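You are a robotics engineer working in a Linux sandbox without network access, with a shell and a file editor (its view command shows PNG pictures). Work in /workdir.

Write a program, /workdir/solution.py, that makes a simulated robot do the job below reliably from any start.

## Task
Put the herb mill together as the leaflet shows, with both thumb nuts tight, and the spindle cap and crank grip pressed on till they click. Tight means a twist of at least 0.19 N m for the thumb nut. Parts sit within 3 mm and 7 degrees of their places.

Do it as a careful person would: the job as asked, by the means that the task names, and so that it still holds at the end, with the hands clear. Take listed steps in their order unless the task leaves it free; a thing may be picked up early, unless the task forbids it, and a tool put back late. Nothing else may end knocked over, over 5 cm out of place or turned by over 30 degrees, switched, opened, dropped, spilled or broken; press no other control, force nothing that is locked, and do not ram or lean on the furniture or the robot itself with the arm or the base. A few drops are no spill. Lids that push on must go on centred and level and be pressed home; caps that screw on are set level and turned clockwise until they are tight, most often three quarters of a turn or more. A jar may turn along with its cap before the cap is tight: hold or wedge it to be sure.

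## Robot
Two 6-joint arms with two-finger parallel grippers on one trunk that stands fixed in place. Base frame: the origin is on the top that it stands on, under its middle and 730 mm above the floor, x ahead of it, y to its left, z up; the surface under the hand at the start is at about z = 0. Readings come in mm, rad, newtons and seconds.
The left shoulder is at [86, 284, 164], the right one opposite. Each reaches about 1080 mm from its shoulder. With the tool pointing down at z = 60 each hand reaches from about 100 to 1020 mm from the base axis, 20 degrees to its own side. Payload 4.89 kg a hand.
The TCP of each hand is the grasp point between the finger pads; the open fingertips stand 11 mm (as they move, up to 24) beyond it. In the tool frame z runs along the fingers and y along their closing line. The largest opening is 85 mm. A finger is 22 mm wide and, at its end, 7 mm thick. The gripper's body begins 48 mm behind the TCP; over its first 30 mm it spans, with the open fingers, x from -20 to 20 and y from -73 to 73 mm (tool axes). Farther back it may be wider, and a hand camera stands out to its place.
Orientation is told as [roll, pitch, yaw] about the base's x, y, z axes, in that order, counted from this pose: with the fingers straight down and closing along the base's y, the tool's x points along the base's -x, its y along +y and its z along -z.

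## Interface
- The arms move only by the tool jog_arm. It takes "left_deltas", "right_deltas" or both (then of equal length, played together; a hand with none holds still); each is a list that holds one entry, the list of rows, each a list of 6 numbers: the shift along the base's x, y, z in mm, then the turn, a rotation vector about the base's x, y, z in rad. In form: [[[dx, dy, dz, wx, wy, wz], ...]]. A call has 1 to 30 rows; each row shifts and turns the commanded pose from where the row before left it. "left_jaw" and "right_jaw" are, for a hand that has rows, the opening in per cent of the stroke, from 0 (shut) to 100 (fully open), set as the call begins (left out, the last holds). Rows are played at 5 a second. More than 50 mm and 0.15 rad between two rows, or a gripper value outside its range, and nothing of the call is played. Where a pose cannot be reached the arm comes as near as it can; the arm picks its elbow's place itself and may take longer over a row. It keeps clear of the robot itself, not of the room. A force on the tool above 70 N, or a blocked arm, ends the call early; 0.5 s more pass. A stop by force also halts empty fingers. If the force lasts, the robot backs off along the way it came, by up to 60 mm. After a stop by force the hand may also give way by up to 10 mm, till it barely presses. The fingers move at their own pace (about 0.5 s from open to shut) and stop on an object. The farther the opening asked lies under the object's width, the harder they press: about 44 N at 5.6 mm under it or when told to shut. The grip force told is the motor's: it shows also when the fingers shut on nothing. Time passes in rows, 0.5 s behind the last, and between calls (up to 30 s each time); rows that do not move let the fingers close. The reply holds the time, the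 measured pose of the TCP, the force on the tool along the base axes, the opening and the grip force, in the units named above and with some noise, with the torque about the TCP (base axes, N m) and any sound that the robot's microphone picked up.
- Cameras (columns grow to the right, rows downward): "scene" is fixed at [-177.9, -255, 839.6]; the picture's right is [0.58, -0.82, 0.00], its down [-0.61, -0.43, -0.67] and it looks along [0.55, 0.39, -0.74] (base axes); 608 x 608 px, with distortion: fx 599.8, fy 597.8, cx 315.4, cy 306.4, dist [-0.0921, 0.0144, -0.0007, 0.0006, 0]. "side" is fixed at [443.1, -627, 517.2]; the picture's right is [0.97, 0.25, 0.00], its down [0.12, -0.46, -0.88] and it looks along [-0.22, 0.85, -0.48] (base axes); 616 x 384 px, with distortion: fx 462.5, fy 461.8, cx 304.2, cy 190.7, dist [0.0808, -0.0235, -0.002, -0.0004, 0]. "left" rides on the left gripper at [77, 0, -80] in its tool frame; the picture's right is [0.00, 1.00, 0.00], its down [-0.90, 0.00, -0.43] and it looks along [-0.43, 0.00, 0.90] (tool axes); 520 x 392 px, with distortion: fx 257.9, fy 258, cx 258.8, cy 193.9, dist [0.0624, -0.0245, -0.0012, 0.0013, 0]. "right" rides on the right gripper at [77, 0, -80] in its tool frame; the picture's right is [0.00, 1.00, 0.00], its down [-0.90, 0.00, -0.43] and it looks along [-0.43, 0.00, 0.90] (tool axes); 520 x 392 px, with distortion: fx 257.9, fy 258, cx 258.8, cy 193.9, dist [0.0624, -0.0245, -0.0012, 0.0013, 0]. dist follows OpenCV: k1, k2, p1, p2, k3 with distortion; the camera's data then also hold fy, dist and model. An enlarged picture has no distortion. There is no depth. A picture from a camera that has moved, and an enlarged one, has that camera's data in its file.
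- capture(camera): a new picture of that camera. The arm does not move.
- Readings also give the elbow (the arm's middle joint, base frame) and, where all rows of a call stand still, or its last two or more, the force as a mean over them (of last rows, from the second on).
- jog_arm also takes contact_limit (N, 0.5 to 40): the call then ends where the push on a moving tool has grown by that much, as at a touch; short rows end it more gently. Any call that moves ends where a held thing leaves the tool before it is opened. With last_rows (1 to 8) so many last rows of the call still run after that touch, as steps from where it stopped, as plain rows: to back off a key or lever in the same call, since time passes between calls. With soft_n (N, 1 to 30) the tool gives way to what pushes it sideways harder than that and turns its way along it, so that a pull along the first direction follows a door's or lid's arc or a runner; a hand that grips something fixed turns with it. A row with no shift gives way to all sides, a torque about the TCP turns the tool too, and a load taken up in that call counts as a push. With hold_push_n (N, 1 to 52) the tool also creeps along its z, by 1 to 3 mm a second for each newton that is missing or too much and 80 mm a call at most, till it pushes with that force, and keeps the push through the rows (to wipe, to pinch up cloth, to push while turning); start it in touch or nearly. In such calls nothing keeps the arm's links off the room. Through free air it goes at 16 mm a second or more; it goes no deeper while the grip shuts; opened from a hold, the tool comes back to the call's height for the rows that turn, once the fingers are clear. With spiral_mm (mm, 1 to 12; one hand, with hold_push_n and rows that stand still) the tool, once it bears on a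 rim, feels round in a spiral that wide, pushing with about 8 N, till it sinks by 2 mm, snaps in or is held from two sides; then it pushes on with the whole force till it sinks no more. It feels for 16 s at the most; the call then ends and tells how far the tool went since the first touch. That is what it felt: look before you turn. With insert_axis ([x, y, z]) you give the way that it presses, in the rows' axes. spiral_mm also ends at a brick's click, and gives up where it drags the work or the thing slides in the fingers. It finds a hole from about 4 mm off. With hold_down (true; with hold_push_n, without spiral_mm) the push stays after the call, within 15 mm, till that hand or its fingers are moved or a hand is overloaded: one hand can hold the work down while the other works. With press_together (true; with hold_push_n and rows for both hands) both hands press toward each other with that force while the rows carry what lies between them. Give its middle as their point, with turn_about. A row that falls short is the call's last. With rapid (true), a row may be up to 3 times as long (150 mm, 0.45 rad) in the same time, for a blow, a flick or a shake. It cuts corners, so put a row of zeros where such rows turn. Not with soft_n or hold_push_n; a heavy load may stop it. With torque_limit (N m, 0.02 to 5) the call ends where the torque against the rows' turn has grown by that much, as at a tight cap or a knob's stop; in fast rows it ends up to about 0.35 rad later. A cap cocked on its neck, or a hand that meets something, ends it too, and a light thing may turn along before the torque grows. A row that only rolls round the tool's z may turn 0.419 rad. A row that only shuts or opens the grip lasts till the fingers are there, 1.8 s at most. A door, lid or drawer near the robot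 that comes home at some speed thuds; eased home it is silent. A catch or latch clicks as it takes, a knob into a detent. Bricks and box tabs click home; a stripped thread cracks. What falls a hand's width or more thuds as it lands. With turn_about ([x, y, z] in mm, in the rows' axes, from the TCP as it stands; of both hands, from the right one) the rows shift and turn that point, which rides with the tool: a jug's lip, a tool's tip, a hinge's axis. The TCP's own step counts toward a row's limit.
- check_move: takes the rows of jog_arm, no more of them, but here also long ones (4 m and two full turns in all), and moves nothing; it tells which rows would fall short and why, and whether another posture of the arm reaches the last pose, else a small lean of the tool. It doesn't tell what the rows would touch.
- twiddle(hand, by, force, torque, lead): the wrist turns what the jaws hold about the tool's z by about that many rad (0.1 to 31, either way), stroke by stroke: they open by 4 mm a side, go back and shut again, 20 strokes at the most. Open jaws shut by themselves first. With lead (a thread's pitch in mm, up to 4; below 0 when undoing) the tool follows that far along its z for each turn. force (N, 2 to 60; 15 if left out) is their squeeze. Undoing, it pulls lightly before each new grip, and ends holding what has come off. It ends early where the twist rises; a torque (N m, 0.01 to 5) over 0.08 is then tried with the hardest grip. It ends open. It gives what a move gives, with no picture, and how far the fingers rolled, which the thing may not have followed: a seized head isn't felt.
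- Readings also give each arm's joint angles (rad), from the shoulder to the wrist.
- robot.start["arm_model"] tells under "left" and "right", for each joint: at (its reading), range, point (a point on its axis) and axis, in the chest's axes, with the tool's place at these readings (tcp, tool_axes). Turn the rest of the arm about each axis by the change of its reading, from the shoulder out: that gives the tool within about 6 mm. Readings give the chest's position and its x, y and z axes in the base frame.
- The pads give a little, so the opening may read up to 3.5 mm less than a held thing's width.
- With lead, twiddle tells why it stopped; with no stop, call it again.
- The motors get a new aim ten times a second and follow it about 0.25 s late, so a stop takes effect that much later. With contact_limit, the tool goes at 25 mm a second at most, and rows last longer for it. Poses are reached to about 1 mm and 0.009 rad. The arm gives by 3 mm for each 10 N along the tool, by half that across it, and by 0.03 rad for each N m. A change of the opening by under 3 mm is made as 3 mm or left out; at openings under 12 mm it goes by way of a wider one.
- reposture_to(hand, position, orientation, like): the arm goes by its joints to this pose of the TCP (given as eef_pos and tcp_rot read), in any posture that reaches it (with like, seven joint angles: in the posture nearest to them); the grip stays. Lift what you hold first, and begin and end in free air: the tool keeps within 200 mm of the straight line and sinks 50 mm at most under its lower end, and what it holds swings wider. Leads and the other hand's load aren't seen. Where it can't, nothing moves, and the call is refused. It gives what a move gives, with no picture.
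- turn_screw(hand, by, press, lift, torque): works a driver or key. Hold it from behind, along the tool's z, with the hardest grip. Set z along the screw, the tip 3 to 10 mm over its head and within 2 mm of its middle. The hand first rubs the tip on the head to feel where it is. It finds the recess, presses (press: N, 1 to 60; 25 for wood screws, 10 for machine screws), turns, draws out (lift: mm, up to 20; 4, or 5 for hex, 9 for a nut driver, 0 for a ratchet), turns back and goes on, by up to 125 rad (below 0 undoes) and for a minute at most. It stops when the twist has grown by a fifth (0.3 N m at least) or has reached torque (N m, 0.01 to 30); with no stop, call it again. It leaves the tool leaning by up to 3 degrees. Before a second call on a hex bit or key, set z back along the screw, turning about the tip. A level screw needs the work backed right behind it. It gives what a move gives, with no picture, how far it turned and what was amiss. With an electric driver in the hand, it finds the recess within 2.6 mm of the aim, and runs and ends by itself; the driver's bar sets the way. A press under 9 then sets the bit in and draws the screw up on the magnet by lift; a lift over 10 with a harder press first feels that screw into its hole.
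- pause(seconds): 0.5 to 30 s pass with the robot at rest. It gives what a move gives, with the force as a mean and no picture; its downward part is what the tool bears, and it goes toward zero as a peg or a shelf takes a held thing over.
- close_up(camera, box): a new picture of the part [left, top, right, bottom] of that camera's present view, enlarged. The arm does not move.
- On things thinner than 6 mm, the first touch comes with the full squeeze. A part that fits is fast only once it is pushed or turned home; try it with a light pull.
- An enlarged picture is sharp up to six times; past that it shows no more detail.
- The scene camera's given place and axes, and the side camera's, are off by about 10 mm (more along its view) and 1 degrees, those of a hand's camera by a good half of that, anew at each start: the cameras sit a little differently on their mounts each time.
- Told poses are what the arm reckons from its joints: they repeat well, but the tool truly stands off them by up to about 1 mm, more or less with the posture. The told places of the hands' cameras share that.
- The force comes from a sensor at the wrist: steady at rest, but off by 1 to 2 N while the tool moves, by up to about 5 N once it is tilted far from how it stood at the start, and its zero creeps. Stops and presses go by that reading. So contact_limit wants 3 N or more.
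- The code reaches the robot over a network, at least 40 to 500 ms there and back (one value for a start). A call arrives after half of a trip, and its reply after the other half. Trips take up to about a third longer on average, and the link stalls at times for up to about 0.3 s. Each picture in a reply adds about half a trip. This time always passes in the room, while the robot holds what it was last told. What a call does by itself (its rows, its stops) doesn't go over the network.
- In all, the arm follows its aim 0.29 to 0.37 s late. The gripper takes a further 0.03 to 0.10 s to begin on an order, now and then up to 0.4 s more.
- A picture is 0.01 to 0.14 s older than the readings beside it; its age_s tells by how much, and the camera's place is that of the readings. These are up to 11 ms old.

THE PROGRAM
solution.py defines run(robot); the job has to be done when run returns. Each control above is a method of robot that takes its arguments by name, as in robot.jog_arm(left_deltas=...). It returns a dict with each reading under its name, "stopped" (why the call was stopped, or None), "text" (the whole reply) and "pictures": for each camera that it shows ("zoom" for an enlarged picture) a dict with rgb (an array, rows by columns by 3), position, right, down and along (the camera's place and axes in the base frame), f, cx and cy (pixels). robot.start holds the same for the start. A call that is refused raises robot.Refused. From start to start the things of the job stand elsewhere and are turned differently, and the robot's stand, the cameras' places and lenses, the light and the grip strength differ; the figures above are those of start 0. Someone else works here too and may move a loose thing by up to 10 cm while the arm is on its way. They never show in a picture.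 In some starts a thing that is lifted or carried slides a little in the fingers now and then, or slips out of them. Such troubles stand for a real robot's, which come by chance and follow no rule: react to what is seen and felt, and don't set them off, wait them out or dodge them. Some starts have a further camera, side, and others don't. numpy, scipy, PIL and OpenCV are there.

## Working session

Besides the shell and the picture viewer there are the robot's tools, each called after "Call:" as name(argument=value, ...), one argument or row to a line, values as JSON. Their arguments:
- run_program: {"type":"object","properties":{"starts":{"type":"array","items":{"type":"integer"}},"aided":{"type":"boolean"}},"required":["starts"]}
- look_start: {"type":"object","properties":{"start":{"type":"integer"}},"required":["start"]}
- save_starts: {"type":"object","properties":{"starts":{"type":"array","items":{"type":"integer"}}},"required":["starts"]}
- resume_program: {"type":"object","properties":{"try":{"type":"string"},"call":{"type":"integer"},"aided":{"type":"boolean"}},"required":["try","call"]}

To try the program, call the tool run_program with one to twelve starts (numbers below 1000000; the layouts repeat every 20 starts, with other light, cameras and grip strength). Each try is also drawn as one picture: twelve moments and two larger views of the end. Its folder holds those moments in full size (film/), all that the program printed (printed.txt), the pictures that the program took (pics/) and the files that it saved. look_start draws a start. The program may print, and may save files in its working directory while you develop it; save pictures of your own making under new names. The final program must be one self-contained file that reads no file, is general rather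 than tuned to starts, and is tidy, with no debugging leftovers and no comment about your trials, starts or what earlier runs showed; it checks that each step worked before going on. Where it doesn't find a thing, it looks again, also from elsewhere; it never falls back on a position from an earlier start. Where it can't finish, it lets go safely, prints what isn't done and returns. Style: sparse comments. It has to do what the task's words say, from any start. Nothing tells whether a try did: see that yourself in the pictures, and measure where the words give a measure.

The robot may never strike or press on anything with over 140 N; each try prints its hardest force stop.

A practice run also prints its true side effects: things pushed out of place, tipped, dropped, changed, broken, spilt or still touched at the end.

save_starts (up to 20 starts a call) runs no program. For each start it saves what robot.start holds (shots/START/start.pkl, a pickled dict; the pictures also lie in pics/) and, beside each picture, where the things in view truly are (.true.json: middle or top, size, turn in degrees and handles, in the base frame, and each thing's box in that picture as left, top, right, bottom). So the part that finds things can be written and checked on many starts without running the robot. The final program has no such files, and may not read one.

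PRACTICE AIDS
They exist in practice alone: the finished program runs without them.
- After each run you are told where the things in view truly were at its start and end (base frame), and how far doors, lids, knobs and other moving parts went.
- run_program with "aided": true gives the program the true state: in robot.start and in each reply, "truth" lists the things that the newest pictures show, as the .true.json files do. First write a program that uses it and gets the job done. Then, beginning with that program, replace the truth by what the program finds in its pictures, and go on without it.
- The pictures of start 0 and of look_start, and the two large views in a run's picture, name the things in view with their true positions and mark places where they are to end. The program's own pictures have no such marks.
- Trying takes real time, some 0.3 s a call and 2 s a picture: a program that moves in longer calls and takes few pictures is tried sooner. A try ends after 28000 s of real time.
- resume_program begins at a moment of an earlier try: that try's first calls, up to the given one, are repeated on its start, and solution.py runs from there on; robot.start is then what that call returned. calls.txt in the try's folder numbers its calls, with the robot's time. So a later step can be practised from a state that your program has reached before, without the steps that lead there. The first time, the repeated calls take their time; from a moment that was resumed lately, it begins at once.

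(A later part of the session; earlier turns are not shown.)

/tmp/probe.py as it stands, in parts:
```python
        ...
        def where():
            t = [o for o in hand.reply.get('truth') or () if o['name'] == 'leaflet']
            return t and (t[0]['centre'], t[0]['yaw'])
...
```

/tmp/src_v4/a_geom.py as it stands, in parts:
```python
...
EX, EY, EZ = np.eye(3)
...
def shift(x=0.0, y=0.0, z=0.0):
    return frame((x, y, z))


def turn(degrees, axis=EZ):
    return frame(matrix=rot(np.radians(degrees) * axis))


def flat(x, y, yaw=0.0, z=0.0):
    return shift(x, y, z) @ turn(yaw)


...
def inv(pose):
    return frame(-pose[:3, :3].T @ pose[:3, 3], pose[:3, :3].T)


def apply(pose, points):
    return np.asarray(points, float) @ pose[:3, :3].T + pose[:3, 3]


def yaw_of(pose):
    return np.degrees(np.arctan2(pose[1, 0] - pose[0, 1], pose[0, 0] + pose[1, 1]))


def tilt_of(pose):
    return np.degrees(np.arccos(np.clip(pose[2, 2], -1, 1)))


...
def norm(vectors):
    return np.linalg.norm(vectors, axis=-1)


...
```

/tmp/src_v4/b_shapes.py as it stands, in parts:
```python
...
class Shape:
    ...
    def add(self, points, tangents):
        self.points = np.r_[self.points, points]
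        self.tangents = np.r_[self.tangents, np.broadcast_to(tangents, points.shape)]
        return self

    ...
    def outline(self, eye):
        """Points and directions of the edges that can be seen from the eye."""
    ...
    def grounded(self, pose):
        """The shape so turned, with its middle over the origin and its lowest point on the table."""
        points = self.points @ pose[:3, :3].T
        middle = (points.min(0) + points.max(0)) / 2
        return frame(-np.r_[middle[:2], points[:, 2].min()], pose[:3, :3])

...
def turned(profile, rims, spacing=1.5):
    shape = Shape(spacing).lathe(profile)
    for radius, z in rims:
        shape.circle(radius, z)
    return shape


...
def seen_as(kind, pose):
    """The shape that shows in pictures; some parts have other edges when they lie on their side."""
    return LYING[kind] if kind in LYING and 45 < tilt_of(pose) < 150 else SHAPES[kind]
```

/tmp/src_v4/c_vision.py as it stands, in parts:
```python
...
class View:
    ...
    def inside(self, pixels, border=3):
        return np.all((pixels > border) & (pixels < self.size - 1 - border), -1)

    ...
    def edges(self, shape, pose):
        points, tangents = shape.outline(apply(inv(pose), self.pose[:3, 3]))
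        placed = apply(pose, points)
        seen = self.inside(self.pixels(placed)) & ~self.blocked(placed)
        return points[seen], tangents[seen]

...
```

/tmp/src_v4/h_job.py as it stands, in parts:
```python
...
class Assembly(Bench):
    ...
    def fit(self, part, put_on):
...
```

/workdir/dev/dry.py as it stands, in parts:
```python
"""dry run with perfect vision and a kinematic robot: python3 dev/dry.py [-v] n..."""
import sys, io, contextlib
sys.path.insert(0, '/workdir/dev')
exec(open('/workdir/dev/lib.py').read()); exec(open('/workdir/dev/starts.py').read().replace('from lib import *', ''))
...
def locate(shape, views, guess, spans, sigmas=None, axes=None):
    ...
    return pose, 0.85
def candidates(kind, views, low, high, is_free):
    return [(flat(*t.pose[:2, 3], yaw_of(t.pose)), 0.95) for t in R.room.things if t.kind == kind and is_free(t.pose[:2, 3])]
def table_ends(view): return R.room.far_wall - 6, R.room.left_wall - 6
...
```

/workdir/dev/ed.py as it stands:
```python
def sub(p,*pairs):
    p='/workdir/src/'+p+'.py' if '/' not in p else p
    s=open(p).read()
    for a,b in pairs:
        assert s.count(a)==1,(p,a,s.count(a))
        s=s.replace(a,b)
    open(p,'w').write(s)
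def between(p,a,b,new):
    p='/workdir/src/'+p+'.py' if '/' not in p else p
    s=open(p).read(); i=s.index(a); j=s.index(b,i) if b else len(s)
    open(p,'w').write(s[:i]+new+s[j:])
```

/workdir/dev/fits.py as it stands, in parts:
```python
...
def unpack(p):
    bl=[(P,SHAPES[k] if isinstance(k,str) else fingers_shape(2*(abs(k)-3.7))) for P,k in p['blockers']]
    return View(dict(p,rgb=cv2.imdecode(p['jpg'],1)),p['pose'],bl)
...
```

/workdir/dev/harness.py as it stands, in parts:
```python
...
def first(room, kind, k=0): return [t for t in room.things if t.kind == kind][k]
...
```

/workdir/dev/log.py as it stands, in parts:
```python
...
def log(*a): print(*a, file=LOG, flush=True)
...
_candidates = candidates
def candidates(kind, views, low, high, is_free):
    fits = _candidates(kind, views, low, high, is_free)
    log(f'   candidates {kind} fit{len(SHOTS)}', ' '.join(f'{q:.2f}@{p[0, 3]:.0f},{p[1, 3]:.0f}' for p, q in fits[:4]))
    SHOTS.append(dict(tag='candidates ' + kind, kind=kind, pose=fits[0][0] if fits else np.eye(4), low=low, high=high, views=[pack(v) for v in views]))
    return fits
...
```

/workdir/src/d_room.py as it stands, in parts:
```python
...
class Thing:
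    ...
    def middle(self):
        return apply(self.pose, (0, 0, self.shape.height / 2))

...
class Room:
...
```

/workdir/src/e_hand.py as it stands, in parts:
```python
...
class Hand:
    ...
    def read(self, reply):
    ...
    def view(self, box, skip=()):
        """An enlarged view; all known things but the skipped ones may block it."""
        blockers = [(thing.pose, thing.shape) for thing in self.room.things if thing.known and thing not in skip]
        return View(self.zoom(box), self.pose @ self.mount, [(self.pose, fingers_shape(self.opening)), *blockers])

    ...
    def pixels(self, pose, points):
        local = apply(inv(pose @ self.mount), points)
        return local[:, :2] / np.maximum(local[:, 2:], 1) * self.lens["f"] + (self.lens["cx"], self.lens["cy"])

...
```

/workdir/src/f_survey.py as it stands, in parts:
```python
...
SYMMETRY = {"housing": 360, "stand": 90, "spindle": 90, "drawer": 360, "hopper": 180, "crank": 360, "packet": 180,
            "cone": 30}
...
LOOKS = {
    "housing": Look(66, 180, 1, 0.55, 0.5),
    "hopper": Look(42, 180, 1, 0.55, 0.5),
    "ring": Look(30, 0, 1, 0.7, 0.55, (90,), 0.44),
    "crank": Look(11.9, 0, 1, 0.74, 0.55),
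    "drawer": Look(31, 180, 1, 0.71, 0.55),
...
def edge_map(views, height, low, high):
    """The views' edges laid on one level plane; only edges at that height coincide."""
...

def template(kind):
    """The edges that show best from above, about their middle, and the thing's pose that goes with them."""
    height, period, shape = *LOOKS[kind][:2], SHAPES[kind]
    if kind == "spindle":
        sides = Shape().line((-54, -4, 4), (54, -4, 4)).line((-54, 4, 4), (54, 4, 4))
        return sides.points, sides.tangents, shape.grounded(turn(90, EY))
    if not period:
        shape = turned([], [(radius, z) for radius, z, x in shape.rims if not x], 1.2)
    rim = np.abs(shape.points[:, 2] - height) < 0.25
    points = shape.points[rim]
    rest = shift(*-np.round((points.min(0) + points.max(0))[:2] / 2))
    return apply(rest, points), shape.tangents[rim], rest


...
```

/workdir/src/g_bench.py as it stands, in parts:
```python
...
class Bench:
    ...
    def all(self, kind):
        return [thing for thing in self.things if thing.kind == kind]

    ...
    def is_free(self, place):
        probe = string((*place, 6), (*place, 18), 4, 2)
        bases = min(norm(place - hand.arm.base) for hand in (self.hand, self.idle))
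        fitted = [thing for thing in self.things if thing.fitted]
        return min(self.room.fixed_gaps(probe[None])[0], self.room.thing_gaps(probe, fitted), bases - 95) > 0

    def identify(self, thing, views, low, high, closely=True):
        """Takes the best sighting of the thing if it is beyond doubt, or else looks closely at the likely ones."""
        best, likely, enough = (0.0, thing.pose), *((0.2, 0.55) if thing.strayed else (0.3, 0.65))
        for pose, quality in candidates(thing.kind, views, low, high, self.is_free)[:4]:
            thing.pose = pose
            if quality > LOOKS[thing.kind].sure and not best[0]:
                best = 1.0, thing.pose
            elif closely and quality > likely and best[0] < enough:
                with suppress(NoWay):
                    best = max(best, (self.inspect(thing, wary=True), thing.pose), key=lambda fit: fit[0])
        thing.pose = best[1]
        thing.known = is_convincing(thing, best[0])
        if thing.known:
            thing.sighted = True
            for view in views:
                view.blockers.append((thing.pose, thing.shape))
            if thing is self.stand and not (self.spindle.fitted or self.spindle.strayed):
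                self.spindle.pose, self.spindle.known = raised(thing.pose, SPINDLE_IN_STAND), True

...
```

View /workdir/v/m.png

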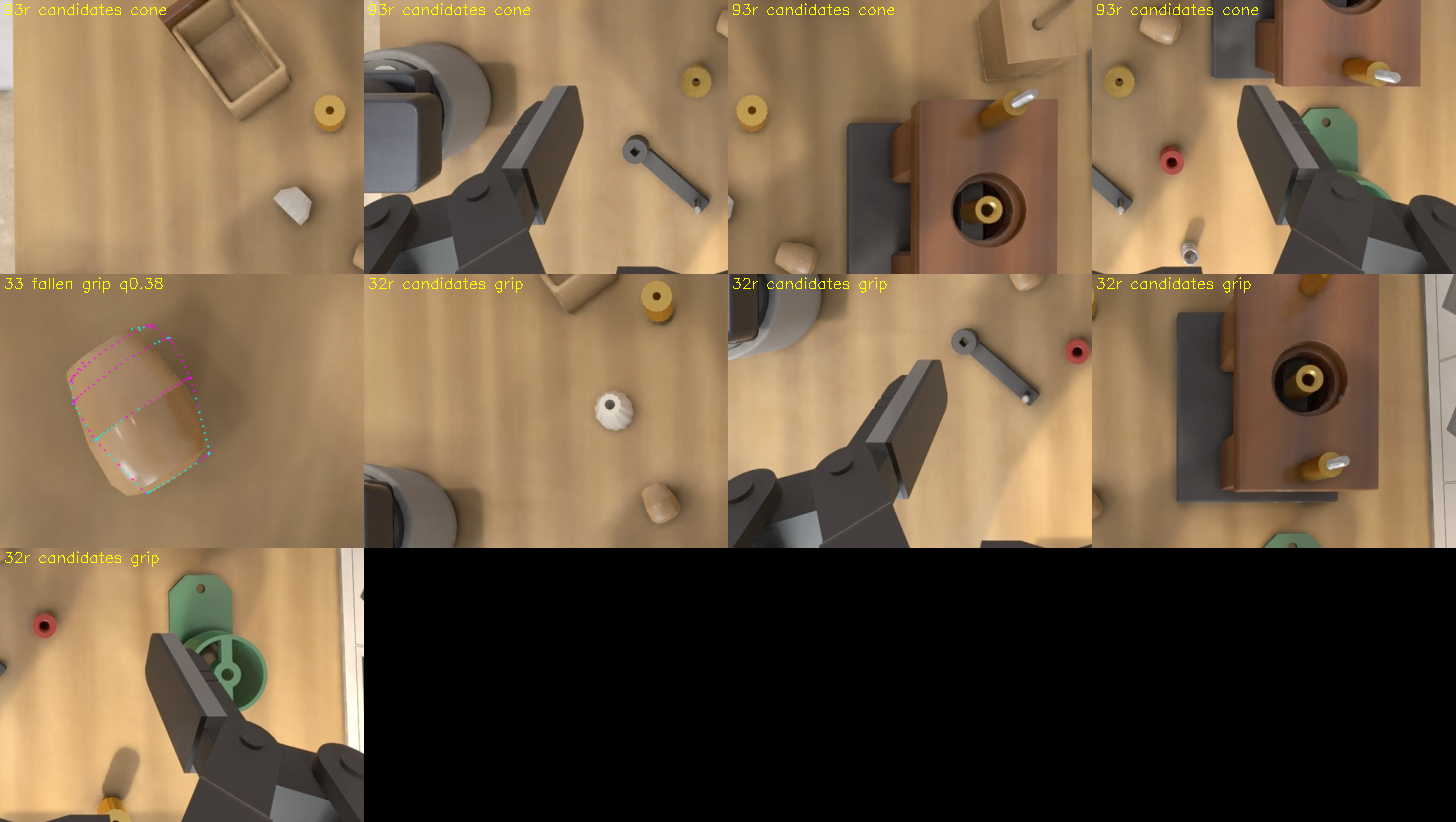

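```bash
cd /workdir && python3 - <<'EOF'
import sys; sys.path.insert(0,'/workdir/dev')
from ed import *
between('f_survey','def template(kind):',None,'''def rests(thing):
    """The poses, at the origin, in which the thing may be found."""
    tilts = (0,) * (thing.kind != "spindle") + LOOKS[thing.kind].falls * thing.strayed
    return [thing.shape.grounded(turn(tilt, EY)) if tilt else np.eye(4) for tilt in tilts]


def template(kind, rest):
    """The edges that show best from above, about their middle, the pose that goes with them, and the yaws to try."""
    height, period, shape = *LOOKS[kind][:2], seen_as(kind, rest)
    if tilt_of(rest):
        points, tangents = shape.outline(apply(inv(rest), 1000 * EZ))
        return apply(rest, points), tangents @ rest[:3, :3].T, rest, range(0, 360, 4 if period else 15)
    if not period:
        shape = turned([], [(radius, z) for radius, z, x in shape.rims if not x], 1.2)
    rim = np.abs(shape.points[:, 2] - height) < 0.25
    points = shape.points[rim]
    rest = shift(*-np.round((points.min(0) + points.max(0))[:2] / 2))
    return apply(rest, points), shape.tangents[rim], rest, range(0, period or 1, 4)


def sightings(kind, rest, views, low, high):
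    """Places and poses at which this kind of thing seems to show, the likeliest first."""
    points, tangents, rest, turns = template(kind, rest)
    cell, field = 2 if LOOKS[kind].period else 1, edge_map(views, points[:, 2].mean(), low, high)
    field = cv2.resize(field, None, fx=1 / cell, fy=1 / cell, interpolation=cv2.INTER_AREA)
    half, best, yaws = int(norm(points[:, :2]).max() / cell) + 2, 0.0, 0
    for yaw in turns:
        at, along = np.rint(apply(turn(yaw), points) / cell).astype(int) + half, apply(turn(yaw), tangents)
        kernel = np.zeros((2, 2 * half + 1, 2 * half + 1), np.float32)
        kernel[:, at[:, 1], at[:, 0]] = along[:, 1] ** 2 - along[:, 0] ** 2, -2 * along[:, 0] * along[:, 1]
        score = sum(cv2.filter2D(field[..., k], -1, kernel[k], borderType=cv2.BORDER_CONSTANT) for k in (0, 1))
        best, yaws = np.maximum(best, score), np.where(score > best, yaw, yaws)
    rows, columns = np.nonzero((best > 0) & (best >= cv2.dilate(best, np.ones((15, 15)))))
    for index in np.argsort(-best[rows, columns])[:300]:
        place, yaw = np.add(low, (cell * columns[index], cell * rows[index])), yaws[rows[index], columns[index]]
        halves = 360 if tilt_of(rest) else SYMMETRY.get(kind, 1)
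        yield place, [flat(*place, yaw + more) @ rest for more in range(0, halves, 180)]


def candidates(thing, views, low, high, is_free):
    """Fits (pose, quality) of the thing, each in another free place of the table, the best first."""
    kind, fits = thing.kind, []
    for rest in rests(thing):
        spans = [6, 6, 0, 0, 0, 4] if LOOKS[kind].period else [3, 3, 0, 0, 0, min(SYMMETRY.get(kind, 0) / 2, 100)]
        spans, enough = [6, 6, 0, 0, 0, 12] if tilt_of(rest) else spans, len(fits) + LOOKS[kind].count + 3
        for place, guesses in sightings(kind, rest, views, low, high):
            near = [view for view in views if view.inside(view.pixels((*place, 10)), -120)]
            if near and is_free(place):
                fits.append(max((locate(seen_as(kind, rest), near, pose, spans, axes=flat(*place, yaw_of(pose)))
                                 for pose in guesses), key=lambda fit: fit[1]))
            if len(fits) == enough:
                break
    fits.sort(key=lambda fit: -fit[1])
    middles = np.array([apply(pose, (0, 0, thing.shape.height / 2)) for pose, _ in fits])
    return [fit for index, fit in enumerate(fits) if np.all(norm(middles[:index] - middles[index]) > 12)]


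def fallen_fits(thing, view):
    """Fits of the thing where it is, in each of the ways in which it can come to rest."""
    place, fits, kind = thing.middle[:2], [], thing.kind
    ahead = np.degrees(np.arctan2(thing.pose[1, 2], thing.pose[0, 2]))
    headings = ahead + (np.arange(-75, 90, 30) if kind in ("spring", "ring") else np.arange(0, 360, 30))
    for rest in rests(thing):
        shape, lying = seen_as(kind, rest), 1 < tilt_of(rest) < 179
        for yaw in headings if lying else (0,):
            spans = [10, 10, 0, 0, 0, 15 * (lying or kind == "cone")]
            pose, quality = locate(shape, [view], flat(*place, yaw) @ rest, spans, axes=flat(*place))
            in_sight = len(view.edges(shape, pose)[0]) / len(shape.outline(apply(inv(pose), view.pose[:3, 3]))[0])
            fits.append((pose, quality * min(in_sight + 0.15, 1)))
    return fits


''')
sub('g_bench',('in candidates(thing.kind, views, low, high, self.is_free)[:4]:','in candidates(thing, views, low, high, self.is_free)[:4 + 2 * thing.strayed]:'))
import re
s=open('dev/log.py').read()
s=s.replace("def candidates(kind, views, low, high, is_free):\n    fits = _candidates(kind, views, low, high, is_free)","def candidates(thing, views, low, high, is_free):\n    fits = _candidates(thing, views, low, high, is_free); kind = thing.kind").replace("{p[1, 3]:.0f}' for p, q in fits[:4]))","{p[1, 3]:.0f},t{tilt_of(p):.0f}' for p, q in fits[:4]))")
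open('dev/log.py','w').write(s)
s=open('dev/dry.py').read()
s=s.replace("def candidates(kind, views, low, high, is_free):\n","def candidates(thing, views, low, high, is_free):\n    kind = thing.kind\n")
open('dev/dry.py','w').write(s)
EOF
grep -n "def tilt_of" -A3 src/a_geom.py; grep -n "def level" -A4 src/a_geom.py;  grep -n "def yaw_of" -A4 src/a_geom.py; head -12 dev/lib.py; dev/mk.sh
cat > /tmp/cand.py <<'EOF'
import sys, glob, time; sys.path.insert(0,'/workdir/dev')
from fits import *
cases=[('049_start25',32),('049_start25',93),('048_start126',179),('048_start126',185),('048_start126',195),('048_start126',200),('049_start25',18)]
for r in ('042_start24','043_start43','046_start134','049_start6','049_start25'):
    S=fits('runs/'+r)
    cases+=[(r,i) for i,s in enumerate(S) if s['tag'].startswith('candidates') and i>16 and len(s['views'])==4 and LOOKS[s['kind']].falls and (r,i) not in cases]
room=Room(); 
last=None
for r,i in cases[int(sys.argv[1])::2]:
    if r!=last: S=fits('runs/'+r); last=r
    s=S[i]; V=[unpack(p) for p in s['views']]; t=Thing(s['kind'],np.eye(4),False); t.strayed=True; t0=time.process_time()
    F=candidates(t,V,s['low'],s['high'],lambda p: norm(p)>75 and p[0]<560 and norm(p-(60,420))>95)
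    nxt=next((x for x in S[i+1:] if x['kind']==s['kind'] and x['tag'].startswith('fallen') and float(x['tag'][-4:])>.37),None)
    mid=lambda p: apply(p,(0,0,t.shape.height/2))[:2].round().astype(int)
    print(r,i,s['kind'],len(V),f'{time.process_time()-t0:.0f}s','true?',nxt and (mid(nxt['pose']),round(tilt_of(nxt['pose']))),' '.join(f'{q:.2f}@{mid(p)}t{tilt_of(p):.0f}' for p,q in F[:4]),flush=True)
EOF
export OMP_NUM_THREADS=1; (timeout 500 python3 /tmp/cand.py 0 > /tmp/fa0.txt 2>&1 & timeout 500 python3 /tmp/cand.py 1 > /tmp/fa1.txt 2>&1; wait); cat /tmp/fa0.txt /tmp/fa1.txt | sed 's/array//; s/  */ /g; s/_start/ /' | sort -k4,4
```

```text
60:def tilt_of(pose):
61-    return np.degrees(np.arccos(np.clip(pose[2, 2], -1, 1)))
62-
63-
64:def level(pose):
65-    return flat(*pose[:2, 3], yaw_of(pose), pose[2, 3])
66-
67-
68-def wrap(angle, period=360.0):
56:def yaw_of(pose):
57-    return np.degrees(np.arctan2(pose[1, 0] - pose[0, 1], pose[0, 0] + pose[1, 1]))
58-
59-
60-def tilt_of(pose):
import glob,pickle,sys,json,time
sys.path.insert(0,'/workdir/dev')
from shots import mont,gam
for _f in sorted(glob.glob('/workdir/src/*.py')): exec(compile(open(_f).read(),_f,'exec'))
np.set_printoptions(suppress=True,precision=2,linewidth=200)
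def overlay(view,items,scale=1):
    im=cv2.resize(gam(view.rgb),None,fx=scale,fy=scale,interpolation=cv2.INTER_CUBIC)
    for shape,pose in items:
        p,t=view.edges(shape,pose)
        if not len(p): continue
        for u,a in zip(view.trace(p,t,pose)[0],view.agreement(p,t,pose)):
            cv2.circle(im,tuple(np.round(((u+.5)*scale-.5)*16).astype(int)),12,(0,255,255) if a>.3 else (255,0,255),-1,cv2.LINE_AA,4)
042 24 72 cap 4 2s true? (([323, 109]), 90) 0.78@[255 50]t86 0.73@[324 109]t0 0.44@[210 142]t86 0.00@[353 233]t0
048 126 179 cap 4 2s true? (([497, 103]), 180) 0.82@[296 195]t0 0.41@[280 113]t180 0.33@[331 -76]t180 0.13@[419 129]t0
048 126 185 cap 48 10s true? (([497, 103]), 180) 0.83@[ 460 -215]t86 0.81@[497 102]t180 0.79@[ 260 -219]t86 0.72@[ 287 -237]t0
048 126 195 cap 4 3s true? (([411, -39]), 90) 0.82@[ 387 -214]t86 0.60@[411 -38]t0 0.45@[ 361 -220]t86 0.42@[ 460 -219]t86
048 126 200 cap 48 10s true? None 0.80@[ 464 -214]t86 0.73@[ 287 -236]t0 0.62@[ 487 -209]t0 0.57@[ 459 -235]t86
049 25 18 cap 4 2s true? (([274, -49]), 180) 0.89@[274 -48]t180 0.79@[188 101]t180 0.70@[180 -41]t180 0.63@[224 39]t86
049 6 23 cap 4 3s true? (([294, 1]), 180) 0.91@[295 1]t180 0.72@[148 6]t180 0.63@[235 116]t180 0.58@[202 -5]t86
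042 24 41 cone 4 4s true? (([258, 54]), 90) 0.92@[358 3]t120 0.73@[258 54]t90 0.66@[201 143]t120 0.55@[478 15]t180
043 43 98 cone 4 6s true? (([237, -32]), 0) 0.82@[237 -32]t0 0.52@[201 5]t180 0.51@[260 -98]t180 0.49@[278 95]t0
049 25 93 cone 4 5s true? None 0.81@[200 111]t90 0.63@[266 68]t120 0.58@[273 -46]t0 0.56@[228 182]t180
042 24 31 grip 4 3s true? (([201, 140]), 90) 0.70@[235 216]t0 0.70@[198 141]t90 0.65@[312 138]t0 0.00@[378 277]t0
049 25 32 grip 4 3s true? (([232, 21]), 90) 0.82@[230 20]t90 0.75@[275 -44]t0 0.64@[228 182]t0 0.61@[185 -37]t0
042 24 83 nut 4 3s true? (([465, -7]), 90) 0.80@[ 413 -122]t90 0.67@[ 429 -121]t90 0.57@[466 -7]t90 0.52@[378 9]t0
043 43 37 nut 4 5s true? (([190, -52]), 90) 0.91@[201 8]t0 0.79@[ 128 -118]t180 0.58@[ 255 -102]t0 0.57@[ 253 -143]t0
043 43 45 nut 4 5s true? (([160, -88]), 90) 0.91@[201 7]t0 0.80@[ 133 -116]t0 0.64@[160 -87]t90 0.58@[ 253 -141]t0
046 134 118 nut 4 4s true? (([300, 14]), 180) 0.81@[301 14]t0 0.80@[221 -70]t180 0.55@[220 126]t180 0.50@[148 -29]t0
049 25 84 nut 4 4s true? (([229, 22]), 90) 0.88@[229 186]t0 0.69@[274 -46]t180 0.63@[190 99]t180 0.53@[185 -37]t0
049 6 64 nut 4 3s true? (([227, -40]), 90) 0.77@[ 262 -223]t90 0.72@[293 -2]t0 0.55@[149 5]t180 0.54@[229 -42]t0
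043 43 112 ring 4 2s true? (([368, 328]), 0) 0.99@[368 327]t0 0.74@[308 145]t90 0.62@[388 216]t90 0.47@[390 230]t90
046 134 88 ring 4 2s true? (([338, 256]), 0) 0.93@[338 256]t0 0.76@[298 82]t90 0.46@[416 310]t90 0.33@[422 300]t0
046 134 91 ring 4 3s true? (([296, 330]), 0) 0.93@[296 329]t0 0.79@[417 295]t90 0.50@[415 310]t90 0.35@[388 168]t90
049 25 22 ring 4 2s true? (([321, 317]), 90) 0.79@[321 317]t90 0.54@[328 158]t90 0.50@[310 323]t90 0.46@[459 259]t0
049 6 27 ring 4 2s true? (([179, 285]), 90) 0.72@[179 286]t90 0.43@[185 282]t0 0.37@[293 140]t90 0.35@[280 143]t90
042 24 99 spindle 4 2s true? (([435, 278]), 90) 0.87@[486 230]t90 0.87@[484 248]t90 0.87@[477 411]t90 0.75@[481 323]t90
042 24 50 spring 4 1s true? (([170, 50]), 90) 0.59@[281 -71]t0 0.36@[ 182 -105]t90 0.36@[206 138]t90 0.31@[317 136]t90
049 25 64 spring 4 1s true? (([232, 20]), 0) 0.45@[174 -41]t0 0.22@[282 -42]t90 0.22@[221 -75]t90 0.00@[187 104]t0
049 6 41 spring 4 1s true? (([171, 109]), 90) 0.70@[231 204]t0 0.42@[292 3]t90 0.31@[205 8]t90 0.25@[151 12]t90
```

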